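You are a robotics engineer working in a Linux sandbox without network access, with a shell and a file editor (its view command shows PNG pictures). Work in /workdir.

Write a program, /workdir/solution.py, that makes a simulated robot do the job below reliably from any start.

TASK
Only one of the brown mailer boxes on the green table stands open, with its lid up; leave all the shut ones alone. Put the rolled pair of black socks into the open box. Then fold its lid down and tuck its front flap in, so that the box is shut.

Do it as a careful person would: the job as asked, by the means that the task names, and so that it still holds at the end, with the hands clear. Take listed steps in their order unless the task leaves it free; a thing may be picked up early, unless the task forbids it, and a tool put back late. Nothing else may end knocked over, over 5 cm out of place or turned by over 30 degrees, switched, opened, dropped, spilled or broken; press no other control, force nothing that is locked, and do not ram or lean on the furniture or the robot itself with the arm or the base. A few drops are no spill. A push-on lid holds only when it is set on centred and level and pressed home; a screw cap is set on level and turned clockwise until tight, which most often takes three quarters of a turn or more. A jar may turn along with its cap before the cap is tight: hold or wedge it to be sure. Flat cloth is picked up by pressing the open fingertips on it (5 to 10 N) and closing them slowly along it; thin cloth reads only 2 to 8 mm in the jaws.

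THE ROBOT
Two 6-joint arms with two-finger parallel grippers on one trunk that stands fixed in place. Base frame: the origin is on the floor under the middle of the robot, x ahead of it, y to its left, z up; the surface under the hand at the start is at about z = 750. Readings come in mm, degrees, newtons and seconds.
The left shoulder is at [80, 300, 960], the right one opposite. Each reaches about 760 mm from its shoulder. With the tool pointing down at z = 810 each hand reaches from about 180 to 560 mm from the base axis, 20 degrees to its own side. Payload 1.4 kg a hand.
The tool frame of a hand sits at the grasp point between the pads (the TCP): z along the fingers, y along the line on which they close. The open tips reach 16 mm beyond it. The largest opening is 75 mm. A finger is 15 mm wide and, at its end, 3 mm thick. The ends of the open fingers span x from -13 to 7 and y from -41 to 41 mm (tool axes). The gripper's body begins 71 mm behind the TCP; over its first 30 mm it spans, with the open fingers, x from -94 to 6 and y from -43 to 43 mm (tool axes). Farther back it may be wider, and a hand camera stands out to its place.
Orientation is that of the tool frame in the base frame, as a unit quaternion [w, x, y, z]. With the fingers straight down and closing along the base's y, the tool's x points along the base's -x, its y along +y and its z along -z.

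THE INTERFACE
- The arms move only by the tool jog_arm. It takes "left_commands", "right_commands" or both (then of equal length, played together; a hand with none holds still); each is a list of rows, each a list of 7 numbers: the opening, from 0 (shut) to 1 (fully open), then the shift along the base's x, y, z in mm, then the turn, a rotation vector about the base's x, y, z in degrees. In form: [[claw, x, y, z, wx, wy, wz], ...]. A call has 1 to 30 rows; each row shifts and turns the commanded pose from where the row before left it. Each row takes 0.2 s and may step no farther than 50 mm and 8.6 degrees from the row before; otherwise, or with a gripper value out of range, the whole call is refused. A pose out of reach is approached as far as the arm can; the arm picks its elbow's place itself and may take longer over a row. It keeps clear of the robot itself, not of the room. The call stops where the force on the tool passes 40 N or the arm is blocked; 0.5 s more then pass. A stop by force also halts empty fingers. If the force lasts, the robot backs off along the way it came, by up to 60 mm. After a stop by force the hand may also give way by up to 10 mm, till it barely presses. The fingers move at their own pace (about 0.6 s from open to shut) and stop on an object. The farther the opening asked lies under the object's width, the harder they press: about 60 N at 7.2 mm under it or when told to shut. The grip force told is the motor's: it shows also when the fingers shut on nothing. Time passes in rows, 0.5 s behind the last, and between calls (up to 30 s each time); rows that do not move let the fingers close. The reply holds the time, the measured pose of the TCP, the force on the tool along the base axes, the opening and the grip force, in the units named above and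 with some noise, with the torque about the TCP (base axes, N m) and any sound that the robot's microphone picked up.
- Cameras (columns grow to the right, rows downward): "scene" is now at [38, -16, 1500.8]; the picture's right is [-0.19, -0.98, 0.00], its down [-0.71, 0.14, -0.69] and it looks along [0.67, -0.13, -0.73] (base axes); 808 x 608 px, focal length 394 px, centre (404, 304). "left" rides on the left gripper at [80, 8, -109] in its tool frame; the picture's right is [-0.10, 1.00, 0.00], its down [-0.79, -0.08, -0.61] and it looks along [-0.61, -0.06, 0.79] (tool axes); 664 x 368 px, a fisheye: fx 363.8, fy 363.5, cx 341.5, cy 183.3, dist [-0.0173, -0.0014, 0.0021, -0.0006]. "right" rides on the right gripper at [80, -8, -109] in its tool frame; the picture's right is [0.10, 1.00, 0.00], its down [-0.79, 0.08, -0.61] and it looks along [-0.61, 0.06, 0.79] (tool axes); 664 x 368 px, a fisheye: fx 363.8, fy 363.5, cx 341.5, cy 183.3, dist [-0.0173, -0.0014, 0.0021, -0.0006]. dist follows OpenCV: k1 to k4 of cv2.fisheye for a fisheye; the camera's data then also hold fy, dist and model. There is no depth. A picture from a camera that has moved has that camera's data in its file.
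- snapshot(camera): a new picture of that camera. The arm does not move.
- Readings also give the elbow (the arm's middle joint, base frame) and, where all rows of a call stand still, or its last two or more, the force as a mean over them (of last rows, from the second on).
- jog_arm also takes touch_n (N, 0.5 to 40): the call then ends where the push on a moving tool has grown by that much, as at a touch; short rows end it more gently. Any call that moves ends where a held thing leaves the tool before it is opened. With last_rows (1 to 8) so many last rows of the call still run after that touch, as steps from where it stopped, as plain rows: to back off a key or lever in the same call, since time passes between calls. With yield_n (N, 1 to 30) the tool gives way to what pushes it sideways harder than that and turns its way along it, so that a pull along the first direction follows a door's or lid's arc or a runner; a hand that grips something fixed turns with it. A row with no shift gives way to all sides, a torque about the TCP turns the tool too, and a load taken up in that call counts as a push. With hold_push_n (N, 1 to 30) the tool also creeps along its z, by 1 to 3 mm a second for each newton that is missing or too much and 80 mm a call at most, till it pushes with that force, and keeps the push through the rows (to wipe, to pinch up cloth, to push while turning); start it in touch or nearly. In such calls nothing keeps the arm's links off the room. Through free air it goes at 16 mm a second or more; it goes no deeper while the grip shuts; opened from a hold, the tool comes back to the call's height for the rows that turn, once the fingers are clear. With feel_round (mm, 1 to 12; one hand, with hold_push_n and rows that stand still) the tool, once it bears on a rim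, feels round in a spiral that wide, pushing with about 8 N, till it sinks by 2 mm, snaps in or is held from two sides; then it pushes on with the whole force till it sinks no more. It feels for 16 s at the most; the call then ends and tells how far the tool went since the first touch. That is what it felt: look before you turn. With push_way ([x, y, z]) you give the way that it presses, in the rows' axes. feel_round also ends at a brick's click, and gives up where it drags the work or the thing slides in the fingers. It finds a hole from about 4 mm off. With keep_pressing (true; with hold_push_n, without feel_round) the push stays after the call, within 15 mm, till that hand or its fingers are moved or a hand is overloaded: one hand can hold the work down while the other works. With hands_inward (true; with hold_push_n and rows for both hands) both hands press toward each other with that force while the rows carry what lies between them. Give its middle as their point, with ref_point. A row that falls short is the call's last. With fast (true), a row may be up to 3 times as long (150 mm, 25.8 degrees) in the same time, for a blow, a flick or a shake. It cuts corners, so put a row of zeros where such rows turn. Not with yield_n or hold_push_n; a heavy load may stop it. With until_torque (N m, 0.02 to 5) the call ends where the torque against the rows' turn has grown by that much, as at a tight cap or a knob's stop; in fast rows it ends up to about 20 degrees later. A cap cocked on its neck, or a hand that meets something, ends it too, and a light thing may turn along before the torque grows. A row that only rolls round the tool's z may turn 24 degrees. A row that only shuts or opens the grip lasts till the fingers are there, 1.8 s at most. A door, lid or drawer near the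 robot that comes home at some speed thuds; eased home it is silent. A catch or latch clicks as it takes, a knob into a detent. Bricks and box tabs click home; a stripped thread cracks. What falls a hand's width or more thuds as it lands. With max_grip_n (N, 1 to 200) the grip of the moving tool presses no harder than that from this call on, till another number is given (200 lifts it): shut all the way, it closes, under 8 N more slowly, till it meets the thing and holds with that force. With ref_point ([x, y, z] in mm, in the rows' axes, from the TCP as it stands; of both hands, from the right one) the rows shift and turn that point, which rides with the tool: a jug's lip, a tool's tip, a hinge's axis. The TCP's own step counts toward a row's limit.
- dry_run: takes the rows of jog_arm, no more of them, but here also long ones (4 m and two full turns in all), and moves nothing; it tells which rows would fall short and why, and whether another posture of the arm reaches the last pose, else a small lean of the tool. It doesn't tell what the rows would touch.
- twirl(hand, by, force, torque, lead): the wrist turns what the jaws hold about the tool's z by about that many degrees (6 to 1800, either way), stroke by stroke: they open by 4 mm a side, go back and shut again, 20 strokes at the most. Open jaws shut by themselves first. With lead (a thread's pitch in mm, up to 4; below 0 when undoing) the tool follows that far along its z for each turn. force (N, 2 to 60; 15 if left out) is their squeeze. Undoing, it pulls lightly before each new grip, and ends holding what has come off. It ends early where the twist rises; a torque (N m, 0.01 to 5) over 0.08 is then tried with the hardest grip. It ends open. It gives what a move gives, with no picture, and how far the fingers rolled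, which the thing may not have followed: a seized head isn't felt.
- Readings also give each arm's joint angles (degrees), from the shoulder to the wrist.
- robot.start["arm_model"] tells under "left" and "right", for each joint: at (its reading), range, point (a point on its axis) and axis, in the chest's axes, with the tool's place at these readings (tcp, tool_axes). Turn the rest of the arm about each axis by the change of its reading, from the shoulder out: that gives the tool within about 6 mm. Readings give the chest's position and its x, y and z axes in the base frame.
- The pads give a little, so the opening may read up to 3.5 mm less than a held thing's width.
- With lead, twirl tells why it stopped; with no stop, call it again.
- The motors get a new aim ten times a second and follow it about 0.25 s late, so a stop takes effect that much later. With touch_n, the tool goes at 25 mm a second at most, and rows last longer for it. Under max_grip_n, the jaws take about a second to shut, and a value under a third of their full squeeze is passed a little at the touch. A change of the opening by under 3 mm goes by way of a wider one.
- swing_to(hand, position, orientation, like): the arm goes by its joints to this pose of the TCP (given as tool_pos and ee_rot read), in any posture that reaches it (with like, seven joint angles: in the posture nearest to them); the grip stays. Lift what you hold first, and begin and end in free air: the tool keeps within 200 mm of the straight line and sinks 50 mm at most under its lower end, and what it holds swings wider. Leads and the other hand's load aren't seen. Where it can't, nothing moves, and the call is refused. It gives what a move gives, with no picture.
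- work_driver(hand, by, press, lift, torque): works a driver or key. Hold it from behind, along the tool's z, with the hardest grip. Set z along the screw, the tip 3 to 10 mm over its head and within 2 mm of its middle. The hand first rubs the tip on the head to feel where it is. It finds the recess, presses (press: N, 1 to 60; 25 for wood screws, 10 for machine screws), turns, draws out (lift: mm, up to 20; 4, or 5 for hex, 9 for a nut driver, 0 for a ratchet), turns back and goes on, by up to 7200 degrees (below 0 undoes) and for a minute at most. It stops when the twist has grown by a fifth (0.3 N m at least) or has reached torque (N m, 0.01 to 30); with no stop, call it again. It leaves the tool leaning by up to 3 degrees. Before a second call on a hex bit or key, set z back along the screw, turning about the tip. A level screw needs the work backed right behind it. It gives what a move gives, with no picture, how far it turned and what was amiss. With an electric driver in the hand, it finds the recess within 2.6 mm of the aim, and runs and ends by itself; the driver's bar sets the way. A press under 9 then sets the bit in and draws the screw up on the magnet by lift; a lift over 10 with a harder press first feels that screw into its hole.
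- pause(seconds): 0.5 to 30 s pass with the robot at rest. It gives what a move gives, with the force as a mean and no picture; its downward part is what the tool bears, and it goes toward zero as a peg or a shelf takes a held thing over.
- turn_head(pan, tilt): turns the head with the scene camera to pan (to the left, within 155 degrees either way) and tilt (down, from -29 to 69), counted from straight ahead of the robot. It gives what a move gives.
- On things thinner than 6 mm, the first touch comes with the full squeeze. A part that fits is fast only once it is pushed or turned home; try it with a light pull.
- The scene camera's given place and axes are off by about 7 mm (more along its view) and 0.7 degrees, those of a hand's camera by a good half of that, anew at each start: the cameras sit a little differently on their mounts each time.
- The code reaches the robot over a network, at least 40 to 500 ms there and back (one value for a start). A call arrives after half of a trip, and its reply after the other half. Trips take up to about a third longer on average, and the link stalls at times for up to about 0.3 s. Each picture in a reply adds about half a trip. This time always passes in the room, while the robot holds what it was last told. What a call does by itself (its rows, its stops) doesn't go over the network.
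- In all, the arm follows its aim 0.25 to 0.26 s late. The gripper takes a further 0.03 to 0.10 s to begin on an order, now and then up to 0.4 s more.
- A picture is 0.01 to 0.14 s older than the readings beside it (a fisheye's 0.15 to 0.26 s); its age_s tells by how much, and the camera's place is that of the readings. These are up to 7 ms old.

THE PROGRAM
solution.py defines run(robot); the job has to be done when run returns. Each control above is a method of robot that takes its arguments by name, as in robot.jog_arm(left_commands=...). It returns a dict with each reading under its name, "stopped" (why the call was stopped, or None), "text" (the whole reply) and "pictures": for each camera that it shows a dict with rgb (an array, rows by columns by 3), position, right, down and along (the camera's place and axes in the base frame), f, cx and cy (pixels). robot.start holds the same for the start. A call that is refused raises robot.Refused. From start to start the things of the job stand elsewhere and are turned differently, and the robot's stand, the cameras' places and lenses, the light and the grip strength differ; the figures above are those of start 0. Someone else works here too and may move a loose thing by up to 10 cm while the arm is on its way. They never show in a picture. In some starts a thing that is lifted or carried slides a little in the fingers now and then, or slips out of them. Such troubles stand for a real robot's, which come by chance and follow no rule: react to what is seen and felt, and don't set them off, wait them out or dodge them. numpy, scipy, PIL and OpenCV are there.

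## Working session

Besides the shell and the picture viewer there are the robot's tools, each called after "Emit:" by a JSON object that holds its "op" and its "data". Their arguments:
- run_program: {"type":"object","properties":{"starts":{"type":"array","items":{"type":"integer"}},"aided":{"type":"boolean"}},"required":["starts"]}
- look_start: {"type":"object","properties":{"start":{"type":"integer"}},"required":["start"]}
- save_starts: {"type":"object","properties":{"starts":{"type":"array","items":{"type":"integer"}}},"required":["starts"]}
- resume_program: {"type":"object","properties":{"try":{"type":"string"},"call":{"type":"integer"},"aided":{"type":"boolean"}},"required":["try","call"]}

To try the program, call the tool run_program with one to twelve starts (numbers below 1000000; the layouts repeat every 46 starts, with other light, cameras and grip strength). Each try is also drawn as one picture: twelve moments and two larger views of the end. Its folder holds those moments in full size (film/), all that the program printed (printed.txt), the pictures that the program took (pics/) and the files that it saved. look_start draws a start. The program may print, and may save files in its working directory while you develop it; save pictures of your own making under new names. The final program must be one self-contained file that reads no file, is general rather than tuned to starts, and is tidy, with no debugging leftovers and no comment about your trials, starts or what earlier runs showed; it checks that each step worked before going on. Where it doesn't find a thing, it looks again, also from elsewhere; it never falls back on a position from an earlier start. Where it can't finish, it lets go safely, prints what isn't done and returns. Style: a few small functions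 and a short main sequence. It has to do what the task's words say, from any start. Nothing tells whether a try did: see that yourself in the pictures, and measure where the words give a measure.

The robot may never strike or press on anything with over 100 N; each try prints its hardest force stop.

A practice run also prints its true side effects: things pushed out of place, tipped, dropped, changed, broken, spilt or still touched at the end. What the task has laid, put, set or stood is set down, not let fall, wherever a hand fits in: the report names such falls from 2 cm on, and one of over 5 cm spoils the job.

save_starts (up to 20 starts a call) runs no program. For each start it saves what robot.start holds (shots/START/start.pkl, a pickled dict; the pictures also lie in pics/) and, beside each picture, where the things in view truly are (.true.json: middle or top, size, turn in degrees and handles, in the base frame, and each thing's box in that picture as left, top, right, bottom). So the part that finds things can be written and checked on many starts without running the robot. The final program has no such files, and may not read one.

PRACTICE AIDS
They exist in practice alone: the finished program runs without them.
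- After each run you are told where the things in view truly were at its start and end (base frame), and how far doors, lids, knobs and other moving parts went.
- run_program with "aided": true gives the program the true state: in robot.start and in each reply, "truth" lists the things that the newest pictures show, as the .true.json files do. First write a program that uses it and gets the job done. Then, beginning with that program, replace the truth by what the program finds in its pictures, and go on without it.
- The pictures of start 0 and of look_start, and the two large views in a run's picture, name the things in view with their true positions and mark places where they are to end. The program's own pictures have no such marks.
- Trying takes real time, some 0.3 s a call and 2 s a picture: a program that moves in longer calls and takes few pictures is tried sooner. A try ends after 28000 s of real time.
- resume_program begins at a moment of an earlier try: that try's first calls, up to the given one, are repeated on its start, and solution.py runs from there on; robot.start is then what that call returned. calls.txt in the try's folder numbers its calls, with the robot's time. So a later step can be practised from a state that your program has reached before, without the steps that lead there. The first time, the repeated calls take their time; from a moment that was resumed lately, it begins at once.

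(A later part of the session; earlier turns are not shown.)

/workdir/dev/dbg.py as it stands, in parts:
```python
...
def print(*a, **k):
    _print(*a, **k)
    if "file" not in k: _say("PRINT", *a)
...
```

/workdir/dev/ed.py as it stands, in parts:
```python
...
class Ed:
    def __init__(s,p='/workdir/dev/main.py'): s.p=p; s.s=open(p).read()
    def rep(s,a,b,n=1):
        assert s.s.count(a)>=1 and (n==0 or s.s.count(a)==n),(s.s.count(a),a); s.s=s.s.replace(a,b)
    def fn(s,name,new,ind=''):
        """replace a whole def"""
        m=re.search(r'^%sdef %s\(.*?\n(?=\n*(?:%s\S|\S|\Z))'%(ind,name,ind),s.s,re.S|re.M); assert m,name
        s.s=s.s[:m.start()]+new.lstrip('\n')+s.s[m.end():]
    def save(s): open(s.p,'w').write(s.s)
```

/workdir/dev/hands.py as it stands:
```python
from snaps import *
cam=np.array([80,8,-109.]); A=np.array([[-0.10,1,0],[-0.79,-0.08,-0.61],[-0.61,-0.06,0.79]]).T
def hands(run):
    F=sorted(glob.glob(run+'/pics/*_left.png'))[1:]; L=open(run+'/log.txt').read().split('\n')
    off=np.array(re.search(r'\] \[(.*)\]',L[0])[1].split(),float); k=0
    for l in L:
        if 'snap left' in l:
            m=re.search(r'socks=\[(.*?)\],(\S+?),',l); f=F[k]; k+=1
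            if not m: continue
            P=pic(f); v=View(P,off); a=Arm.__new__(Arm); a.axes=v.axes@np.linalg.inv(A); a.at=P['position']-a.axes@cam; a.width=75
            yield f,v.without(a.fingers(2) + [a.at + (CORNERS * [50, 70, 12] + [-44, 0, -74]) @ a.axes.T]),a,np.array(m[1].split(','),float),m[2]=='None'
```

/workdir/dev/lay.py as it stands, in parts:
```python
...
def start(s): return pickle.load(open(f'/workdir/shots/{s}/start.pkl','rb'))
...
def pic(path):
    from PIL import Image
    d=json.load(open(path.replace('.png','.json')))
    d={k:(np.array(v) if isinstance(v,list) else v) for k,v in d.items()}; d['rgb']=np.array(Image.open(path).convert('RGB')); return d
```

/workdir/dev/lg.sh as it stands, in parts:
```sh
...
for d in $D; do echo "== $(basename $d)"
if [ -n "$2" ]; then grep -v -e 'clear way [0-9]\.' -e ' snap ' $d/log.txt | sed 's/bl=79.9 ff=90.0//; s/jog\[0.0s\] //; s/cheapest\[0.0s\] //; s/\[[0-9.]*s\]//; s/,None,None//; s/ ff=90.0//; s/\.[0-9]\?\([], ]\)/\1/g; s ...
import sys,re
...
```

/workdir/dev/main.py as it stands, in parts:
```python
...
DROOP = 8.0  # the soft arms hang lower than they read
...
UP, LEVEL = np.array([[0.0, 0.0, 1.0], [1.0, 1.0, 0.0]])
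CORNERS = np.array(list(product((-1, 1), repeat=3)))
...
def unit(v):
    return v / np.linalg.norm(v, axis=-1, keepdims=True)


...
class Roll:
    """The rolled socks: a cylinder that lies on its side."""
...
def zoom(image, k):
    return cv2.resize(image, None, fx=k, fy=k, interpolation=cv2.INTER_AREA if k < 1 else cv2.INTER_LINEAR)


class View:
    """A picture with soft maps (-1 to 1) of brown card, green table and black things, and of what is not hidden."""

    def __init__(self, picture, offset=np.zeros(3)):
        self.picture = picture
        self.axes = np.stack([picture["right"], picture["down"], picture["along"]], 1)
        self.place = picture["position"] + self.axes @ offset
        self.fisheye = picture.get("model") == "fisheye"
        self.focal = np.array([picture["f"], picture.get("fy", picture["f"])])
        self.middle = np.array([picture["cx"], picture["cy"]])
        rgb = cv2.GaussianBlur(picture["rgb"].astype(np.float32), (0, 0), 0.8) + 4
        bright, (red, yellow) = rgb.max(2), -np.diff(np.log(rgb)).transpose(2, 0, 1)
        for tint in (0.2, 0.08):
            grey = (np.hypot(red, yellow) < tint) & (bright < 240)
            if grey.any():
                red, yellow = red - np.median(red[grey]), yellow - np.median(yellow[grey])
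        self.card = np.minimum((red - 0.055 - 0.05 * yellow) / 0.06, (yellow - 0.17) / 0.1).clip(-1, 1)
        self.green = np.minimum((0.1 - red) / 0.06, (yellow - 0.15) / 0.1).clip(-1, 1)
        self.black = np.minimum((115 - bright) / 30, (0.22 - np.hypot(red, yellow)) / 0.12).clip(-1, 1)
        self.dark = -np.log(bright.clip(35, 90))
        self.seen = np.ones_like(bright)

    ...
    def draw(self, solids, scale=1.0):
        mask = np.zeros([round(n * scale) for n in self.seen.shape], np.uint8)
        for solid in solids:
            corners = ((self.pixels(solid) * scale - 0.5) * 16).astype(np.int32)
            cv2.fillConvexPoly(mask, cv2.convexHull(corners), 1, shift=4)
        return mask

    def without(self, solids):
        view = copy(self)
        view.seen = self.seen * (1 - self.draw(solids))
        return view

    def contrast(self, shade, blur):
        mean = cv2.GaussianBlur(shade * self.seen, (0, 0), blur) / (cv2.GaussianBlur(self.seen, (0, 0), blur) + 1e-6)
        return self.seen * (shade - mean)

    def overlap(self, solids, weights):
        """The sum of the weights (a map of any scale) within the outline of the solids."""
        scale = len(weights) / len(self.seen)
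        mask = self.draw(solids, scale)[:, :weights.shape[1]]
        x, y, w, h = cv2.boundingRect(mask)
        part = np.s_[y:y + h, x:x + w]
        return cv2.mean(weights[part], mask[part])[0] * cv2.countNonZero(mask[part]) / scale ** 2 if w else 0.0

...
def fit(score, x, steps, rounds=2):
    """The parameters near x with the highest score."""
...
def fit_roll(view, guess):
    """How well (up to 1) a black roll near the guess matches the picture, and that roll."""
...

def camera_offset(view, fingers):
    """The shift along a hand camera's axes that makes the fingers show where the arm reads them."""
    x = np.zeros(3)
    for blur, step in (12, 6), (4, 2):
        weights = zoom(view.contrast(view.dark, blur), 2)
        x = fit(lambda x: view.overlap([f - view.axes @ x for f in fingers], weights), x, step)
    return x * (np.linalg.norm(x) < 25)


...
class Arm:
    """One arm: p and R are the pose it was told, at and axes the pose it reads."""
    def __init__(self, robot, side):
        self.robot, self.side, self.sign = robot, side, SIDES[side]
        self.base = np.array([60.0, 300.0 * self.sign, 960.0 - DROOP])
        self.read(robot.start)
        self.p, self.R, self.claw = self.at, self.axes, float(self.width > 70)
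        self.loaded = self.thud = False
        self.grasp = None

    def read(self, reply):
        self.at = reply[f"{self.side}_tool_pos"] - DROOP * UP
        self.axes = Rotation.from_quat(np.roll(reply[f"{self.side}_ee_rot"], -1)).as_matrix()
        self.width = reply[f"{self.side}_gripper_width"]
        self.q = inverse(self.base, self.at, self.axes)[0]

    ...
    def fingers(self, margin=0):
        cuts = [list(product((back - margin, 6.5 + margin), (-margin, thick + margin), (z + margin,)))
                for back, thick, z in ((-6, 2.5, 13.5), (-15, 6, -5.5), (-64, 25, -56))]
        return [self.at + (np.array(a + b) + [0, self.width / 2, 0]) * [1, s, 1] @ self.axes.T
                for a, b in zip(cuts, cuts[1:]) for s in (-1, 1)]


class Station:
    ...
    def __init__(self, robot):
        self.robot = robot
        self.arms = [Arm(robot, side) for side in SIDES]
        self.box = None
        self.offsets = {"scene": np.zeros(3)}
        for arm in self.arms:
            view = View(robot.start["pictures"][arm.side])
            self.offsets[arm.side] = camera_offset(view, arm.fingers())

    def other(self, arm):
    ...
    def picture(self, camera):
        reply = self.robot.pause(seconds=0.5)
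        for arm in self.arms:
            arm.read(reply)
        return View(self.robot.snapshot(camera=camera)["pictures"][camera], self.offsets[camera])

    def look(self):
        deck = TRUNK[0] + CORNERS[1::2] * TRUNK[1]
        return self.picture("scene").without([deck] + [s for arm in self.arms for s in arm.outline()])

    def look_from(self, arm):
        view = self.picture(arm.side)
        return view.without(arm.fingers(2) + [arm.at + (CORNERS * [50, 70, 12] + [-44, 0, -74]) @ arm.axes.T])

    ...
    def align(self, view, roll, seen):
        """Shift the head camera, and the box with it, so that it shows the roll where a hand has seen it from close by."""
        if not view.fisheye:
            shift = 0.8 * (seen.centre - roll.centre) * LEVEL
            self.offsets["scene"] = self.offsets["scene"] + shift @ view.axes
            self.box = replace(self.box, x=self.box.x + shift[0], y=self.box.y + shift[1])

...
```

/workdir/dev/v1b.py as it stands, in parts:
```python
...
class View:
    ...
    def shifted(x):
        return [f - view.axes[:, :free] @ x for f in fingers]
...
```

View /workdir/pics/a.png

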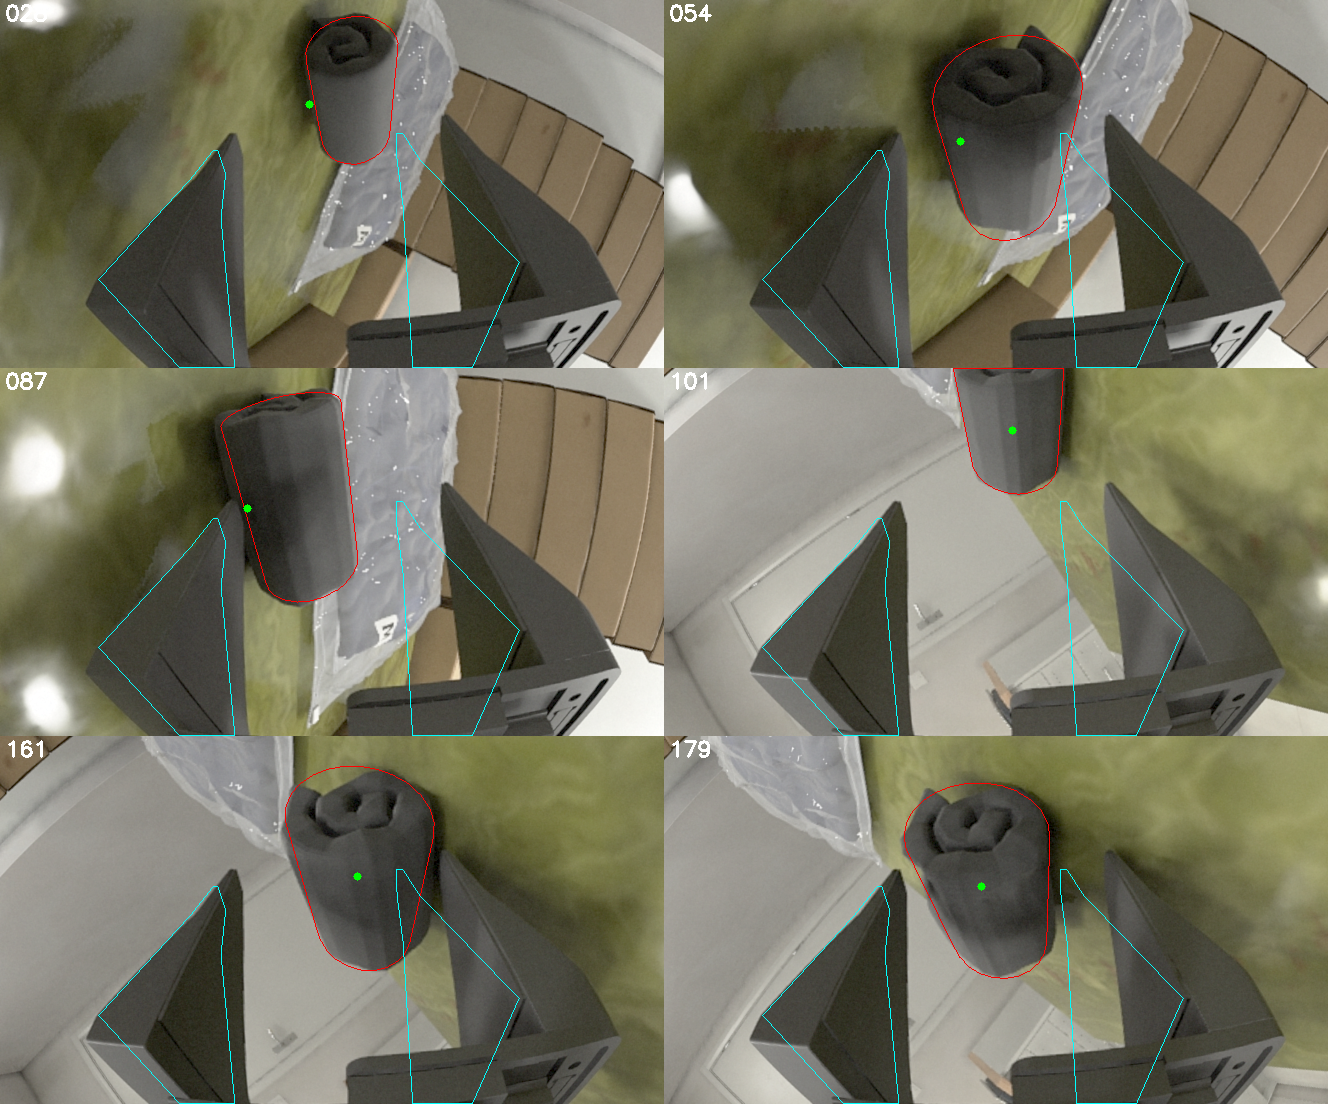

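```bash
cd /workdir/dev; cat lay.py | head -30; cat > t31.py <<'E'
import sys,pickle,glob
from main import *
np.set_printoptions(precision=1, suppress=True, linewidth=200)
class R: pass
ims=[]
for d in sorted(glob.glob('../shots/*'),key=lambda d:int(d.split('/')[-1])):
    s=int(d.split('/')[-1])
    try: st=pickle.load(open(d+'/start.pkl','rb'))
    except Exception: continue
    r=R(); r.start=st; out=[]
    for side in ('left','right'):
        a=Arm(r,side); v=View(st['pictures'][side]); o=camera_offset(v,a.fingers())
        out.append(f"{(v.place-a.at)@a.axes} f{v.focal[0]:.0f} {o}")
        if side=='left' and str(s) in sys.argv[1:]:
            im=v.picture['rgb'][:,:,::-1].copy(); im=(255*(im/255.)**0.6).astype(np.uint8)
            for off,c in ((np.zeros(3),(0,0,255)),(o,(255,255,0))):
                cs,_=cv2.findContours(View(st['pictures'][side],off).draw(a.fingers()),cv2.RETR_LIST,cv2.CHAIN_APPROX_NONE); cv2.drawContours(im,cs,-1,c,1)
            ims.append(im)
    print(s,*out)
while len(ims)%2: ims.append(ims[0]*0)
cv2.imwrite('/workdir/pics/a.png',np.vstack([np.hstack(ims[i:i+2]) for i in range(0,len(ims),2)]))
E
python3 t31.py 42 27
```

```text
import json,os,pickle,numpy as np
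def layout(s):
    p=f'/workdir/shots/{s}/pics/000_scene.true.json'
    if not os.path.exists(p): return None
    T=json.load(open(p))['things']
    so=[t for t in T if t['name']=='rolled socks'][0]; b=[t for t in T if t['name']=='mailer box' and 'centre' in t][0]
    return dict(box=np.array(b['centre']),yaw=np.radians(b['yaw']+90),sock=np.array(so['centre']),syaw=np.radians(so['yaw']),T=T)
def start(s): return pickle.load(open(f'/workdir/shots/{s}/start.pkl','rb'))
ALL=[s for s in range(46) if s!=41]
def pic(path):
    from PIL import Image
    d=json.load(open(path.replace('.png','.json')))
    d={k:(np.array(v) if isinstance(v,list) else v) for k,v in d.items()}; d['rgb']=np.array(Image.open(path).convert('RGB')); return d
0 [  80.5    6.7 -117.1] f364 [-1.5 -1.   6.7] [  79.    -7.7 -117.4] f364 [-2.7 -6.8  6.4]
1 [  80.5    7.2 -117. ] f364 [-2.3 -9.2  8.1] [  79.2   -7.7 -117.3] f364 [-1.7 -3.6  4.8]
2 [  80.8    7.2 -117.3] f364 [-0.4 -3.3  8.8] [  79.2   -8.6 -117. ] f364 [ 0.7 -5.2 -7. ]
3 [  79.9    8.4 -117.1] f364 [-2.8 -9.4 -0.5] [  80.8   -8.4 -117.5] f364 [-1.4 -4.9 10.3]
4 [  79.8    8.4 -117.3] f364 [-1.3 -3.4  8.9] [  81.5   -7.6 -117.7] f364 [-2.1 -1.1  2.1]
5 [  80.9    8.8 -117. ] f364 [-2.6 -8.  10.5] [  80.5   -8.6 -117.4] f364 [-4.6 -6.5  4.8]
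6 [  79.5    7.2 -117.4] f364 [ 4.  -4.1  1.3] [  79.4   -6.8 -117.8] f364 [ 0.2 -3.7 19.5]
7 [  80.3    7.  -117. ] f364 [ 3.5 -3.2  4.7] [  79.3   -8.1 -117.4] f364 [ 2.1 -6.6  9.9]
8 [  80.5    8.2 -117.1] f364 [ 1.5 -7.3  4.1] [  80.3   -8.6 -117.2] f364 [-1.7 -3.1 -2.1]
9 [  78.8    8.1 -117. ] f364 [ 0.  -4.1  7.6] [  80.4   -6.4 -117.5] f364 [-1.9 -3.1  9.8]
10 [  79.3    8.1 -117.1] f364 [-2.4 -9.  10.1] [  80.4   -6.8 -117.3] f364 [ 1.  -6.2  8.3]
11 [  81.6    7.8 -117.4] f364 [-2.  -3.3 12. ] [  80.3   -9.4 -117.1] f364 [ 3.6 -3.4  5.2]
12 [  79.5    8.1 -117.2] f364 [-0.2 -9.8  6.6] [  81.    -7.1 -117.6] f364 [-0.3 -1.1  1.3]
13 [  79.1    7.2 -117.2] f364 [ 2.6 -5.9  2.8] [  79.4   -7.1 -117.5] f364 [-2.8 -3.1  4.3]
14 [  80.1    8.8 -117.1] f364 [-2.8 -4.4  8.1] [  80.7   -8.1 -117.5] f364 [ 3.2 -3.4  9.1]
15 [  79.1    8.  -117.3] f364 [-0.8 -7.   1.9] [  80.8   -7.1 -117.5] f364 [-4.3 -0.2  3.4]
16 [  80.1    7.1 -117.3] f364 [ 1.1 -6.5 12. ] [  78.8   -7.5 -117.6] f364 [-3.1 -7.6 17.4]
17 [  80.7    8.5 -117.3] f364 [-4.2 -4.5  4.3] [  81.    -8.5 -117.4] f364 [-2.7 -5.  15.4]
18 [  80.7    7.5 -117.1] f364 [-0.8 -8.7 10.6] [  79.2   -8.6 -117.7] f364 [ 3.9 -7.5 17.1]
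19 [  81.1    7.5 -116.7] f364 [ 2.2 -3.7 14.4] [  79.2   -9.  -117.1] f364 [ 5.7 -9.3 -3.5]
20 [  80.2    8.9 -117.3] f364 [-2.  -3.8 11.4] [  81.1   -8.2 -117.6] f364 [-2.3 -3.  12. ]
21 [  79.9    6.8 -116.9] f364 [ 0.4 -5.7  4.2] [  79.4   -7.3 -117.6] f364 [-4.6 -8.7  4. ]
22 [  80.8    7.3 -117.2] f364 [ 0.8 -2.9 13.4] [  79.4   -8.7 -117.4] f364 [-0.2 -2.1  6.7]
23 [  79.7    8.8 -116.8] f364 [-0.1 -6.1  2.1] [  81.2   -7.8 -117.4] f364 [-0.1  1.5 -5. ]
24 [  79.     7.9 -117.2] f364 [ 5.2 -4.4  0.4] [  80.5   -7.1 -117.5] f364 [ 0.5 -4.9  5. ]
25 [  80.3    8.9 -117.3] f364 [-3.3 -4.1  1.6] [  80.9   -8.4 -118. ] f364 [ -0.6 -11.1  13.1]
26 [  79.8    8.7 -117.2] f364 [-1.5 -6.9  1.9] [  80.9   -7.8 -117.6] f364 [-0.1 -3.6  4. ]
27 [  79.9    8.9 -117.1] f364 [ 4.1 -5.  14.1] [  81.1   -7.8 -117.7] f364 [-1.9 -6.   5.2]
28 [  79.2    7.4 -117.4] f364 [ 1.1 -8.5  6.4] [  80.    -6.7 -117.5] f364 [ 2.9 -5.2 11.9]
29 [  79.8    9.1 -117.3] f364 [-3.4 -8.1  8. ] [  81.1   -8.  -117.3] f364 [-4.1 -5.5 13.7]
30 [  80.5    7.2 -117. ] f364 [-1.6 -7.7  9.4] [  79.5   -8.3 -117.5] f364 [-1.3 -6.5 10.7]
31 [  79.3    7.3 -117.2] f364 [ 7.7 -4.9  5.5] [  79.9   -7.2 -117.2] f364 [-3.4 -0.   2.7]
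32 [  80.5    7.2 -117. ] f364 [-6.  -9.7  9.5] [  79.    -7.5 -117.4] f364 [ 1.4 -3.5  8.4]
33 [  81.     7.2 -117.2] f364 [-1.6 -3.8 18. ] [  79.4   -9.2 -117.4] f364 [  1.8 -10.3   8.8]
34 [  79.9    7.  -117.3] f364 [-1.4 -6.5 14. ] [  80.    -7.7 -117.1] f364 [-1.2 -0.  12.9]
35 [  78.7    7.4 -116.4] f364 [ 1.8 -2.6 -5.4] [  79.4   -7.2 -117.5] f364 [-1.2 -9.1 -3. ]
36 [  80.6    7.1 -117.2] f364 [ 1.6 -2.2  5.8] [  79.3   -8.3 -117.5] f364 [ 4.1 -5.3 14. ]
37 [  78.4    8.1 -116.1] f364 [ 0.6 -6.7 -3.5] [  80.7   -7.3 -117.2] f364 [-2.5 -0.2  2.4]
38 [  81.     8.3 -117.3] f364 [ 1.2 -4.8 10.5] [  80.7   -8.6 -117.5] f364 [ 3.2 -0.9  8.7]
39 [  79.4    7.3 -117.1] f364 [-0.2 -1.7  8.7] [  79.5   -6.8 -117.5] f364 [-2.1 -4.  10.6]
40 [  79.2    8.9 -117.2] f364 [ 0.5 -3.1  1.4] [  81.1   -7.5 -117.6] f364 [ 4.8 -7.9  4. ]
42 [  82.4    8.3 -116.1] f364 [14.4  0.2 -2.7] [  79.9   -8.9 -117.5] f364 [-4.3 -6.   9.4]
43 [  80.9    7.4 -116.9] f364 [ 4.6 -5.   5.7] [  79.4   -8.8 -117.2] f364 [-0.7 -6.8  5.7]
44 [  79.4    7.4 -117.2] f364 [  1.4 -10.8   2.5] [  79.7   -6.5 -117.3] f364 [-3.8 -6.7 -2.5]
45 [  79.9    6.7 -117.1] f364 [ 2.2 -1.5  9.5] [  78.9   -7.3 -117.6] f364 [ 1.4 -3.9  4.5]
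46 [  81.     8.3 -117.3] f364 [ 5.7 -4.5 12. ] [  80.5   -8.4 -117.3] f364 [ 1.8 -6.2  8.2]
47 [  78.1    7.7 -116. ] f364 [-1.2  6.7 -2.9] [  80.3   -6.6 -117.5] f364 [-2.4 -6.4  0.9]
48 [  80.6    8.4 -117. ] f364 [ 1.  -9.6  6.9] [  80.5   -8.7 -117.7] f364 [ 0.7 -3.8 11.9]
49 [  79.7    6.7 -117.2] f364 [-2.8 -7.3 13.3] [  79.3   -7.1 -117.4] f364 [-1.3 -4.8  7.9]
50 [  80.6    8.9 -117. ] f364 [-0.8 -6.4  2.9] [  81.8   -8.5 -117.1] f364 [ 2.9  2.4 14.9]
51 [  80.8    8.5 -117.5] f364 [ 0.4 -4.5  7.5] [  80.1   -8.9 -117.6] f364 [ 0.9 -3.3  8.8]
52 [  78.8    7.5 -117.3] f364 [-0.3 -5.2  7.4] [  77.6   -6.4 -114.7] f364 [ -0.9  -2.7 -11.6]
53 [  81.5    7.7 -117.3] f364 [ 1.7 -6.7  8.3] [  79.7   -8.9 -117.5] f364 [ 0.2 -9.8  6.7]
54 [  80.4    8.4 -117.1] f364 [-3.7 -4.6  8.1] [  80.7   -8.8 -117.7] f364 [ 1.3 -6.9  7.6]
55 [  80.7    7.4 -117.3] f364 [ 0.4 -4.2 14.2] [  78.9   -8.2 -117.9] f364 [-1.  -7.1  7.2]
56 [  81.1    7.8 -117.4] f364 [-3.4 -5.1  7.4] [  80.    -8.8 -117.5] f364 [ 2.7 -4.  12.4]
57 [  79.6    8.8 -117. ] f364 [ 2.3 -4.3  0.9] [  81.4   -7.5 -117.3] f364 [ 0.7 -7.5  5.9]
58 [  79.5    8.2 -117.1] f364 [-2.1 -6.2  1.5] [  80.2   -6.9 -117.3] f364 [-5.8 -4.6  8.8]
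59 [  79.5    6.8 -117.2] f364 [ 1.9 -2.3 14. ] [  78.9   -7.2 -117.4] f364 [ 0.5 -5.3  3.1]
```

View /workdir/pics/a.png

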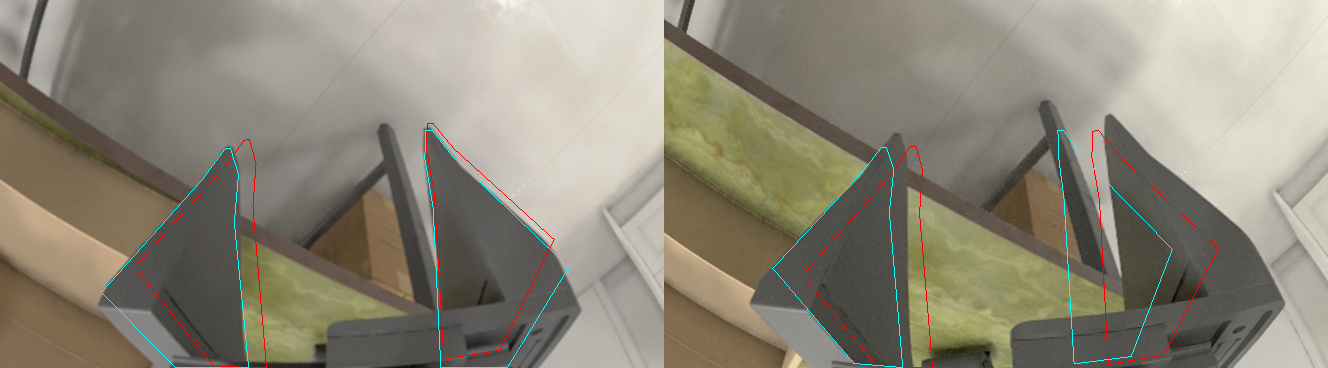

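```bash
cd /workdir/dev; cp main.py v2.py; cat > e8.py <<'E'
from ed import *
e=Ed()
e.rep('''        self.place = picture["position"] + self.axes @ offset
        self.fisheye = picture.get("model") == "fisheye"
''','''        self.fisheye = picture.get("model") == "fisheye"
        self.place = picture["position"] + self.axes @ offset - DROOP * UP * self.fisheye
''')
e.fn('camera_offset','''def camera_offset(view, fingers):
    """The shift along a hand camera's axes that makes both fingers show where the arm reads them."""
    def match(x):
        each = [view.overlap([f - view.axes @ x for f in fingers[k::2]], weights) for k in (0, 1)]
        return sum(each) + 2 * min(each)
    weights = zoom(view.contrast(view.dark, 5), 2)
    return fit(match, max(product(range(-9, 10, 3), range(-9, 10, 3), range(-12, 13, 6)), key=match), 2)
''',0)
e.save()
E
cat ed.py; python3 e8.py; time python3 t31.py 42 47 52 35 | sed 's/\[[^]]*\] f364//g' | tr '\n' ';' | sed 's/  */ /g'
```

```text
import re
class Ed:
    def __init__(s,p='/workdir/dev/main.py'): s.p=p; s.s=open(p).read()
    def rep(s,a,b,n=1):
        assert s.s.count(a)>=1 and (n==0 or s.s.count(a)==n),(s.s.count(a),a); s.s=s.s.replace(a,b)
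    def fn(s,name,new,ind=''):
        """replace a whole def"""
        m=re.search(r'^%sdef %s\(.*?\n(?=\n*(?:%s\S|\S|\Z))'%(ind,name,ind),s.s,re.S|re.M); assert m,name
        s.s=s.s[:m.start()]+new.lstrip('\n')+s.s[m.end():]
    def save(s): open(s.p,'w').write(s.s)
0 [-1.5 -1. 6.7] [-2.7 -6.8 6.4];1 [-2.3 -9.2 8.1] [-1.7 -3.6 4.8];2 [-0.4 -3.3 8.8] [ 0.7 -5.2 -7. ];3 [-2.8 -9.4 -0.5] [-1.4 -4.9 10.3];4 [-1.3 -3.4 8.9] [-2.1 -1.1 2.1];5 [-2.6 -8. 10.5] [-4.6 -6.5 4.8];6 [ 4. -4.1 1.3] [ 0.2 -3.7 19.5];7 [ 3.5 -3.2 4.7] [ 2.1 -6.6 9.9];8 [ 1.5 -7.3 4.1] [-1.7 -3.1 -2.1];9 [ 0. -4.1 7.6] [-1.9 -3.1 9.8];10 [-2.4 -9. 10.1] [ 1. -6.2 8.3];11 [-2. -3.3 12. ] [ 3.6 -3.4 5.2];12 [-0.2 -9.8 6.6] [-0.3 -1.1 1.3];13 [ 2.6 -5.9 2.8] [-2.8 -3.1 4.3];14 [-2.8 -4.4 8.1] [ 3.2 -3.4 9.1];15 [-0.8 -7. 1.9] [-4.3 -0.2 3.4];16 [ 1.1 -6.5 12. ] [-3.1 -7.6 17.4];17 [-4.2 -4.5 4.3] [-2.7 -5. 15.4];18 [-0.8 -8.7 10.6] [ 3.9 -7.5 17.1];19 [ 2.2 -3.7 14.4] [ 5.7 -9.3 -3.5];20 [-2. -3.8 11.4] [-2.3 -3. 12. ];21 [ 0.4 -5.7 4.2] [-4.6 -8.7 4. ];22 [ 0.8 -2.9 13.4] [-0.2 -2.1 6.7];23 [-0.1 -6.1 2.1] [-0.1 1.5 -5. ];24 [ 5.2 -4.4 0.4] [ 0.5 -4.9 5. ];25 [-3.3 -4.1 1.6] [ -0.6 -11.1 13.1];26 [-1.5 -6.9 1.9] [-0.1 -3.6 4. ];27 [ 4.1 -5. 14.1] [-1.9 -6. 5.2];28 [ 1.1 -8.5 6.4] [ 2.9 -5.2 11.9];29 [-3.4 -8.1 8. ] [-4.1 -5.5 13.7];30 [-1.6 -7.7 9.4] [-1.3 -6.5 10.7];31 [ 7.7 -4.9 5.5] [-3.4 -0. 2.7];32 [-6. -9.7 9.5] [ 1.4 -3.5 8.4];33 [-1.6 -3.8 18. ] [ 1.8 -10.3 8.8];34 [-1.4 -6.5 14. ] [-1.2 -0. 12.9];35 [ 1.8 -2.6 -5.4] [-1.2 -9.1 -3. ];36 [ 1.6 -2.2 5.8] [ 4.1 -5.3 14. ];37 [ 0.6 -6.7 -3.5] [-2.5 -0.2 2.4];38 [ 1.2 -4.8 10.5] [ 3.2 -0.9 8.7];39 [-0.2 -1.7 8.7] [-2.1 -4. 10.6];40 [ 0.5 -3.1 1.4] [ 4.8 -7.9 4. ];42 [14.4 0.2 -2.7] [-4.3 -6. 9.4];43 [ 4.6 -5. 5.7] [-0.7 -6.8 5.7];44 [ 1.4 -10.8 2.5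] [-3.8 -6.7 -2.5];45 [ 2.2 -1.5 9.5] [ 1.4 -3.9 4.5];46 [ 5.7 -4.5 12. ] [ 1.8 -6.2 8.2];47 [-1.2 6.7 -2.9] [-2.4 -6.4 0.9];48 [ 1. -9.6 6.9] [ 0.7 -3.8 11.9];49 [-2.8 -7.3 13.3] [-1.3 -4.8 7.9];50 [-0.8 -6.4 2.9] [ 2.9 2.4 14.9];51 [ 0.4 -4.5 7.5] [ 0.9 -3.3 8.8];52 [-0.3 -5.2 7.4] [ -0.9 -2.7 -11.6];53 [ 1.7 -6.7 8.3] [ 0.2 -9.8 6.7];54 [-3.7 -4.6 8.1] [ 1.3 -6.9 7.6];55 [ 0.4 -4.2 14.2] [-1. -7.1 7.2];56 [-3.4 -5.1 7.4] [ 2.7 -4. 12.4];57 [ 2.3 -4.3 0.9] [ 0.7 -7.5 5.9];58 [-2.1 -6.2 1.5] [-5.8 -4.6 8.8];59 [ 1.9 -2.3 14. ] [ 0.5 -5.3 3.1];Traceback (most recent call last):
  File "/workdir/dev/e8.py", line 8, in <module>
    e.fn('camera_offset','''def camera_offset(view, fingers):
    ~~~~^^^^^^^^^^^^^^^^^^^^^^^^^^^^^^^^^^^^^^^^^^^^^^^^^^^^^
        """The shift along a hand camera's axes that makes both fingers show where the arm reads them."""
        ^^^^^^^^^^^^^^^^^^^^^^^^^^^^^^^^^^^^^^^^^^^^^^^^^^^^^^^^^^^^^^^^^^^^^^^^^^^^^^^^^^^^^^^^^^^^^^^^^
    ...<4 lines>...
        return fit(match, max(product(range(-9, 10, 3), range(-9, 10, 3), range(-12, 13, 6)), key=match), 2)
        ^^^^^^^^^^^^^^^^^^^^^^^^^^^^^^^^^^^^^^^^^^^^^^^^^^^^^^^^^^^^^^^^^^^^^^^^^^^^^^^^^^^^^^^^^^^^^^^^^^^^
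    ''',0)
    ^^^^^^
  File "/workdir/dev/ed.py", line 8, in fn
    m=re.search(r'^%sdef %s\(.*?\n(?=\n*(?:%s\S|\S|\Z))'%(ind,name,ind),s.s,re.S|re.M); assert m,name
                                                                                               ^
AssertionError: camera_offset

real	0m29.818s
user	0m29.872s
sys	0m0.288s
```

View /workdir/pics/a.png

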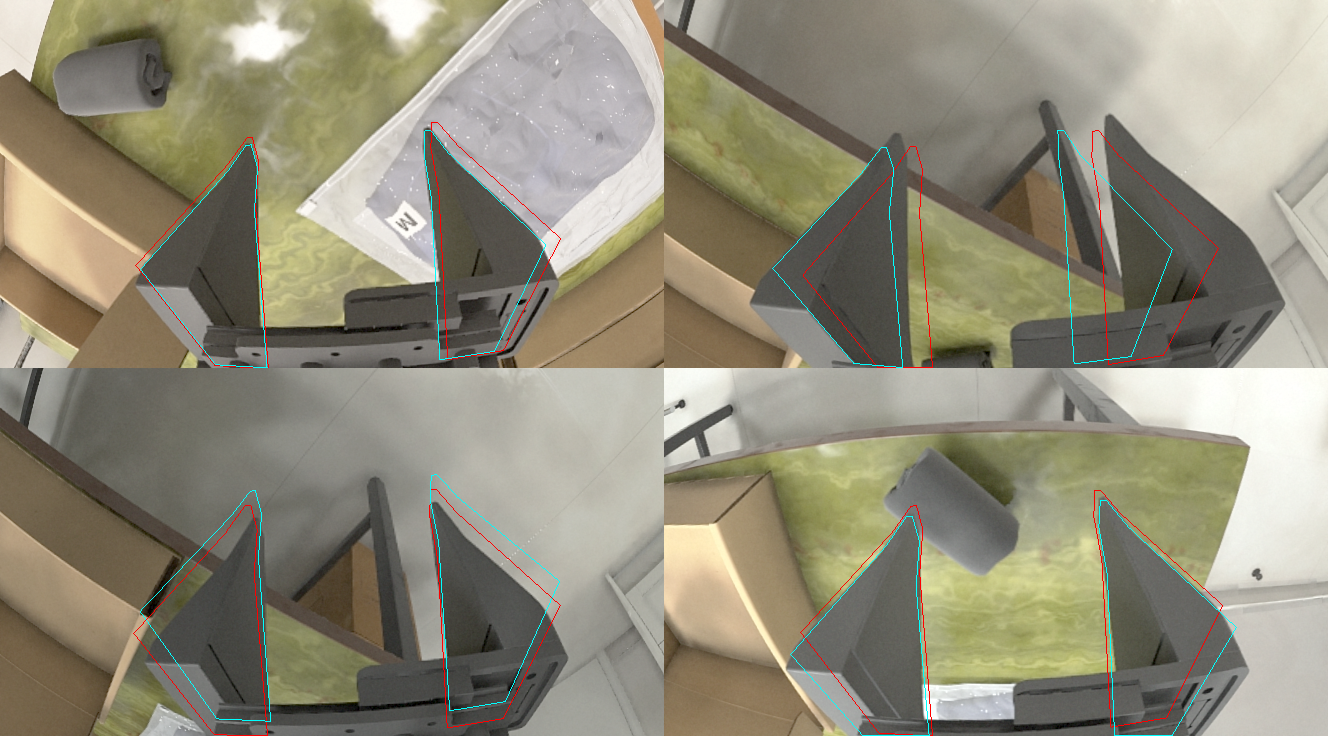

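```bash
cd /workdir/dev; sed -i "s/^''',0)/''')/" e8.py; python3 e8.py; time python3 t31.py 42 47 | sed 's/\[[^]]*\] f364//g; s/\.[0-9]\?//g' | tr '\n' ';' | sed 's/  */ /g'
```

```text
0 [-1 4 -0] [-2 -1 -0];1 [-2 -4 1] [-1 1 -1];2 [-0 1 2] [ 0 -0 -13];3 [-2 -3 -8] [-1 0 3];4 [-1 1 2] [-1 0 6];5 [-2 -3 3] [-4 -1 -1];6 [ 3 0 -4] [ 0 1 12];7 [ 3 1 -1 ] [ 2 -1 3];8 [ 1 -3 -1] [-1 0 -5];9 [0 0 1] [-1 1 3];10 [-2 -4 4] [ 0 -1 2 ];11 [-2 1 5] [3 1 0];12 [-0 -5 0] [-0 3 -5];13 [ 2 -1 -3 ] [-2 1 -1];14 [-3 2 -3] [2 2 0];15 [-0 -2 -4] [-4 5 -5];16 [ 1 -1 5] [-3 -2 11];17 [-4 0 -1] [-2 -0 9];18 [-0 -3 4] [ 4 -2 10];19 [2 1 8] [ 5 -4 -10 ];20 [-1 0 6] [-2 1 6];21 [ 0 -0 -3] [-4 -3 -1];22 [0 2 7] [-0 2 0];23 [-0 -1 -4] [ 4 -3 5];24 [ 8 6 -12] [ 0 0 -0];25 [-3 0 -4] [-0 -6 6];26 [-1 -2 -4] [-0 1 -2 ];27 [ 4 -0 7] [-1 -1 -0];28 [ 1 -3 1] [ 3 -0 5];29 [-3 -3 1] [-4 0 5];30 [-1 -2 3] [-1 -1 4];31 [ 7 -4 11] [-3 4 -3 ];32 [-7 -0 -9] [1 1 2];33 [-1 1 11] [ 1 -5 2];34 [-1 -1 6] [-1 4 6];35 [ 1 2 -12] [-1 -4 -9];36 [ 1 2 -0] [ 4 -0 7];37 [ 0 -3 -7 ] [-2 4 -1];38 [ 1 -0 4] [3 4 2];39 [-0 3 2] [-2 0 4];40 [ 0 0 -1] [ 4 -3 -1];42 [ 0 6 17] [-4 -0 2];43 [ 4 0 -1] [-0 -1 -1];44 [ 1 -5 -4] [-3 -2 -8];45 [2 3 3] [ 1 1 -1];46 [5 0 5] [ 1 -1 1];47 [ -2 -0 -11] [-2 -1 -4 ];48 [ 1 -4 -1] [0 1 5];49 [-2 -2 7] [-1 0 1];50 [-0 -1 -2] [2 7 8];51 [0 0 1] [0 1 2];52 [-0 -0 1] [ -0 -0 -10 ];53 [ 1 -1 1] [ 0 -5 2 ];54 [-3 0 1] [ 1 -1 -0];55 [0 0 7] [-1 -2 1];56 [-3 -0 1] [2 0 6];57 [ 2 0 -5] [ 0 -3 1];58 [-2 -1 -4] [-5 0 2];59 [2 2 7] [ 0 -0 -3];
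real	0m37.453s
user	0m37.458s
sys	0m0.171s
```

View /workdir/pics/a.png

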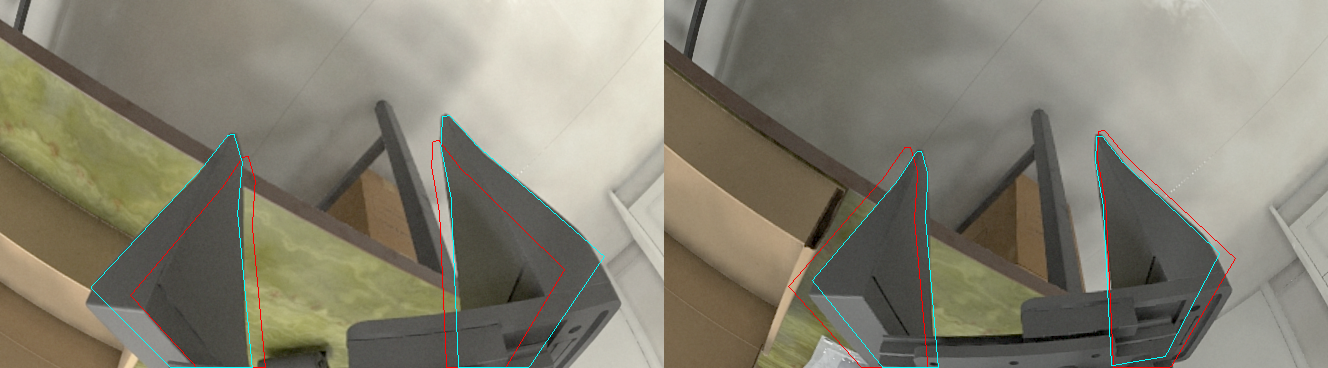

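```bash
cd /workdir/dev; cat > t32.py <<'E'
import sys
from snaps import *
class R: pass
ims=[]
for w in sys.argv[1:]:
    s=int(w[:-1]); side={'l':'left','r':'right'}[w[-1]]
    st=start(s); r=R(); r.start=st
    a=Arm(r,side); v=View(st['pictures'][side]); o=camera_offset(v,a.fingers()); print(w,o)
    im=v.picture['rgb'][:,:,::-1].copy(); im=(255*(im/255.)**0.6).astype(np.uint8)
    cs,_=cv2.findContours(View(st['pictures'][side],o).draw(a.fingers()),cv2.RETR_LIST,cv2.CHAIN_APPROX_NONE); cv2.drawContours(im,cs,-1,(255,255,0),1)
    ims.append(im[90:])
cv2.imwrite('/workdir/pics/a.png',np.vstack([np.hstack(ims[i:i+2]) for i in range(0,len(ims),2)]))
E
python3 t32.py 4r 23r 24l 31l
```

```text
4r [-1.7  0.1  6.5]
23r [ 4.8 -3.1  5.9]
24l [  8.9   6.  -12.7]
31l [ 7.  -4.3 11.8]
```

View /workdir/pics/a.png

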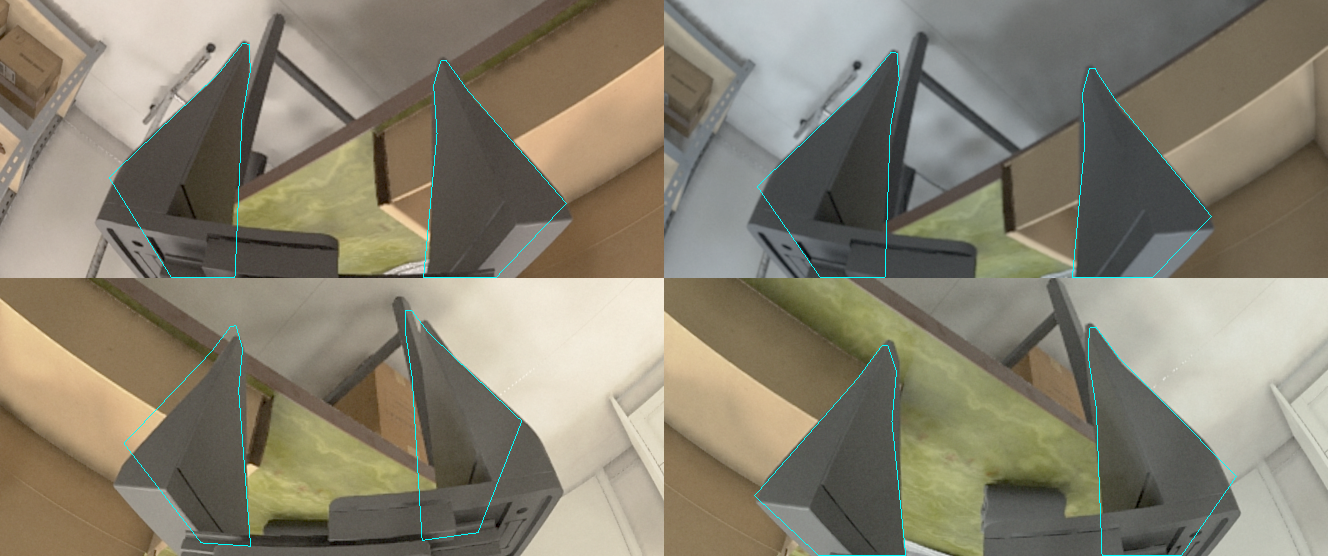

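```bash
cd /workdir/dev; cat > t33.py <<'E'
from hands import *
for run in sorted(glob.glob('../runs/01[589]*')):
    F=sorted(glob.glob(run+'/pics/*_left.png'))[:7]; dark=None; out=[]
    for f in F:
        v=View(pic(f)); a=Arm.__new__(Arm)
        if dark is None:
            st=start(int(run.split('start')[1].split('_')[0])); r=lambda:0; r.start=st; a0=Arm(r,'left'); v0=View(st['pictures']['left']); cam=(v0.place-a0.at)@a0.axes; A=a0.axes.T@v0.axes
        a.axes=v.axes@np.linalg.inv(A); a.at=v.place-a.axes@cam; a.width=75
        dark=v.dark if dark is None else np.minimum(dark,v.dark); v.dark=dark
        out.append(str(camera_offset(v,a.fingers()).round().astype(int)))
    print(run[8:],*out)
E
python3 t33.py | sed 's/  */ /g'
```

```text
015_start12 [ 0 -5 0] [ 0 -5 0] [ 0 -5 0] [ 0 -5 0]
015_start24 [ 9 6 -13] [ 5 -1 -3] [ 5 0 -3] [ 5 -1 -3]
018_start15 [-1 -2 -4] [-1 -2 -4] [-1 -2 -4] [-1 -2 -4] [-1 -2 -5] [-1 -2 -4] [-1 -2 -5]
018_start24 [ 9 6 -13] [ 5 -1 -3] [ 5 -1 -3] [ 5 -1 -3] [ 5 -1 -3] [ 5 -2 0]
018_start27 [4 0 8] [4 1 6] [4 1 6] [4 1 6]
018_start45 [2 3 4] [2 3 4] [2 3 4] [2 3 3] [2 3 3]
019_start14 [-3 2 -4] [-3 1 1] [-3 0 1] [-3 1 1]
019_start27 [4 0 8] [4 1 6] [4 1 5] [4 1 5]
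019_start42 [ 1 7 17] [ 1 6 19] [ 1 7 16] [ 1 6 19] [ 1 6 19] [ 1 6 19] [ 1 7 19]
019_start8 [ 2 -3 -1] [ 1 -3 -1] [ 1 -3 -1] [ 2 -3 -1] [ 1 -3 -1] [ 1 -3 -1]
```

```bash
cd /workdir/dev; cat > e9.py <<'E'
from ed import *
e=Ed()
e.rep('''    def __init__(self, picture, offset=np.zeros(3)):''','''    def __init__(self, picture):''')
e.rep('''picture["position"] + self.axes @ offset - DROOP''','''picture["position"] - DROOP''')
e.rep('''    def without(self, solids):
''','''    def shifted(self, offset):
        view = copy(self)
        view.place = self.place + self.axes @ offset
        return view

    def without(self, solids):
''')
e.fn('camera_offset','''def camera_offset(view, dark, fingers):
    """The shift along a hand camera's axes that lays both fingers on the dark parts of its pictures."""
    def match(x):
        each = [view.shifted(x).overlap(fingers[k::2], weights) for k in (0, 1)]
        return sum(each) + 2 * min(each)
    weights = zoom(view.contrast(dark, 5), 2)
    return fit(match, max(product(range(-9, 10, 3), range(-9, 10, 3), range(-12, 13, 6)), key=match), 2)
''')
e.rep('''        self.grasp = None
''','''        self.grasp = None
        self.dark = View(robot.start["pictures"][side]).dark
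''')
e.rep('''        self.offsets = {"scene": np.zeros(3)}
        for arm in self.arms:
            view = View(robot.start["pictures"][arm.side])
            self.offsets[arm.side] = camera_offset(view, arm.fingers())
''','''        self.head_offset = np.zeros(3)
''')
e.rep('''["pictures"][camera], self.offsets[camera])''','''["pictures"][camera])''')
e.rep('''self.picture("scene").without(''','''self.picture("scene").shifted(self.head_offset).without(''')
e.rep('''        view = self.picture(arm.side)
''','''        """A picture from a hand, placed by its open fingers: they alone are dark in all of its pictures."""
        view = self.picture(arm.side)
        if arm.width > 70:
            arm.dark = np.minimum(arm.dark, view.dark)
            view = view.shifted(camera_offset(view, arm.dark, arm.fingers()))
''')
e.rep('''            self.offsets["scene"] = self.offsets["scene"] + shift @ view.axes
''','''            self.head_offset = self.head_offset + shift @ view.axes
''')
e.save()
E
python3 e9.py
cat > hands.py <<'E'
import sys
from snaps import *
def hands(run):
    """hand pictures of a run, placed as the program does, with arm and true roll centre"""
    F=sorted(glob.glob(run+'/pics/*_left.png')); L=open(run+'/log.txt').read().split('\n')
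    cam=np.array([80,8,-109.]); A=np.array([[-0.10,1,0],[-0.79,-0.08,-0.61],[-0.61,-0.06,0.79]]).T; A=Rotation.from_matrix(A).as_matrix()
    dark=View(pic(F[0])).dark; k=1
    for l in L:
        if 'snap left' in l:
            m=re.search(r'socks=\[(.*?)\],(\S+?),',l); f=F[k]; k+=1
            if not m: continue
            v=View(pic(f)); a=Arm.__new__(Arm); a.axes=v.axes@A.T; a.at=v.place-a.axes@cam; a.width=75
            dark=np.minimum(dark,v.dark); v=v.shifted(camera_offset(v,dark,a.fingers()))
            yield f,v.without(a.fingers(2) + [a.at + (CORNERS * [50, 70, 12] + [-44, 0, -74]) @ a.axes.T]),a,np.array(m[1].split(','),float),m[2]=='None'
E
cat > t34.py <<'E'
from hands import *
for run in sorted(sum([glob.glob('../runs/'+p+'*') for p in sys.argv[1:]],[])):
    out=[]
    for f,v,a,t,awake in hands(run):
        m,r=fit_roll(v,Roll(*t,np.arctan2(-a.axes[0,1],a.axes[1,1])))
        ray=unit(t-v.place); e=r.centre-t
        out.append(f"{'A' if awake else 's'}{np.linalg.norm(t-v.place):.0f}:{e@ray:.0f}({e[0]:.0f},{e[1]:.0f},{e[2]:.0f})m{m*100:.0f}")
    print(run[8:],*out)
E
python3 t34.py 015 018 019
```

```text
015_start12 s228:-8(-7,19,2)m85 s182:-5(-7,16,-2)m83 A201:6(0,1,-6)m97
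015_start24 s253:-6(-5,2,3)m89 s202:-1(-4,-3,2)m88 A196:7(3,-7,-6)m95
018_start15 s226:2(6,-2,2)m88 s215:2(7,-2,2)m89 A173:2(0,-4,4)m94 A154:-2(2,1,5)m83 A152:-6(1,5,6)m87 A207:269(208,-182,-21)m15
018_start24 s228:-1(-2,0,-0)m91 A193:10(7,-8,-2)m89 A181:8(6,-6,-1)m87 A144:6(4,-5,-0)m88 A188:-2(-3,-9,-4)m97
018_start27 s238:-10(-5,-4,11)m88 s213:-12(-8,-1,13)m88 A186:4(6,8,10)m90
018_start45 s227:7(4,-7,-5)m96 s159:8(0,-10,-5)m94 A120:1(0,-6,2)m90 A207:-16(-3,-22,10)m98
019_start14 s229:12(2,-3,-15)m91 s168:14(4,-7,-16)m92 A137:8(2,-3,-11)m92
019_start27 s253:0(6,-1,14)m96 s265:-7(-2,0,15)m87 s268:-9(-3,-4,17)m84
019_start42 s211:-1(3,0,8)m58 s229:-83(-62,38,47)m65 s226:-0(4,0,8)m55 A188:-14(-7,7,12)m68 A202:-16(-4,11,11)m84 A167:-15(-7,9,12)m72 A174:-10(-0,5,10)m71 A126:-5(1,-3,8)m98 A251:-3(1,-1,10)m87 A214:-3(-0,-3,7)m81 A165:0(4,-3,7)m75 A221:-42(-29,-25,19)m93 A238:-13(-5,6,12)m67 A222:-41(-28,-25,19)m95 A224:-37(-25,-24,18)m93 A232:-35(-24,-19,19)m93 A280:-16(-6,-12,11)m90 A211:-13(-7,-6,11)m88 A163:-9(-5,-3,10)m76 A213:-5(-1,-4,5)m90 A201:-19(-8,-17,9)m94 A161:-3(-1,-0,6)m88 A243:-6(0,-6,6)m91 A196:-3(-1,-1,5)m90 A154:-2(-0,1,5)m89
019_start8 s228:4(-4,4,-16)m85 s169:7(-1,7,-14)m86 A141:12(8,7,-15)m78 A123:2(2,-1,-13)m84 A140:-4(-5,-3,-12)m79
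```

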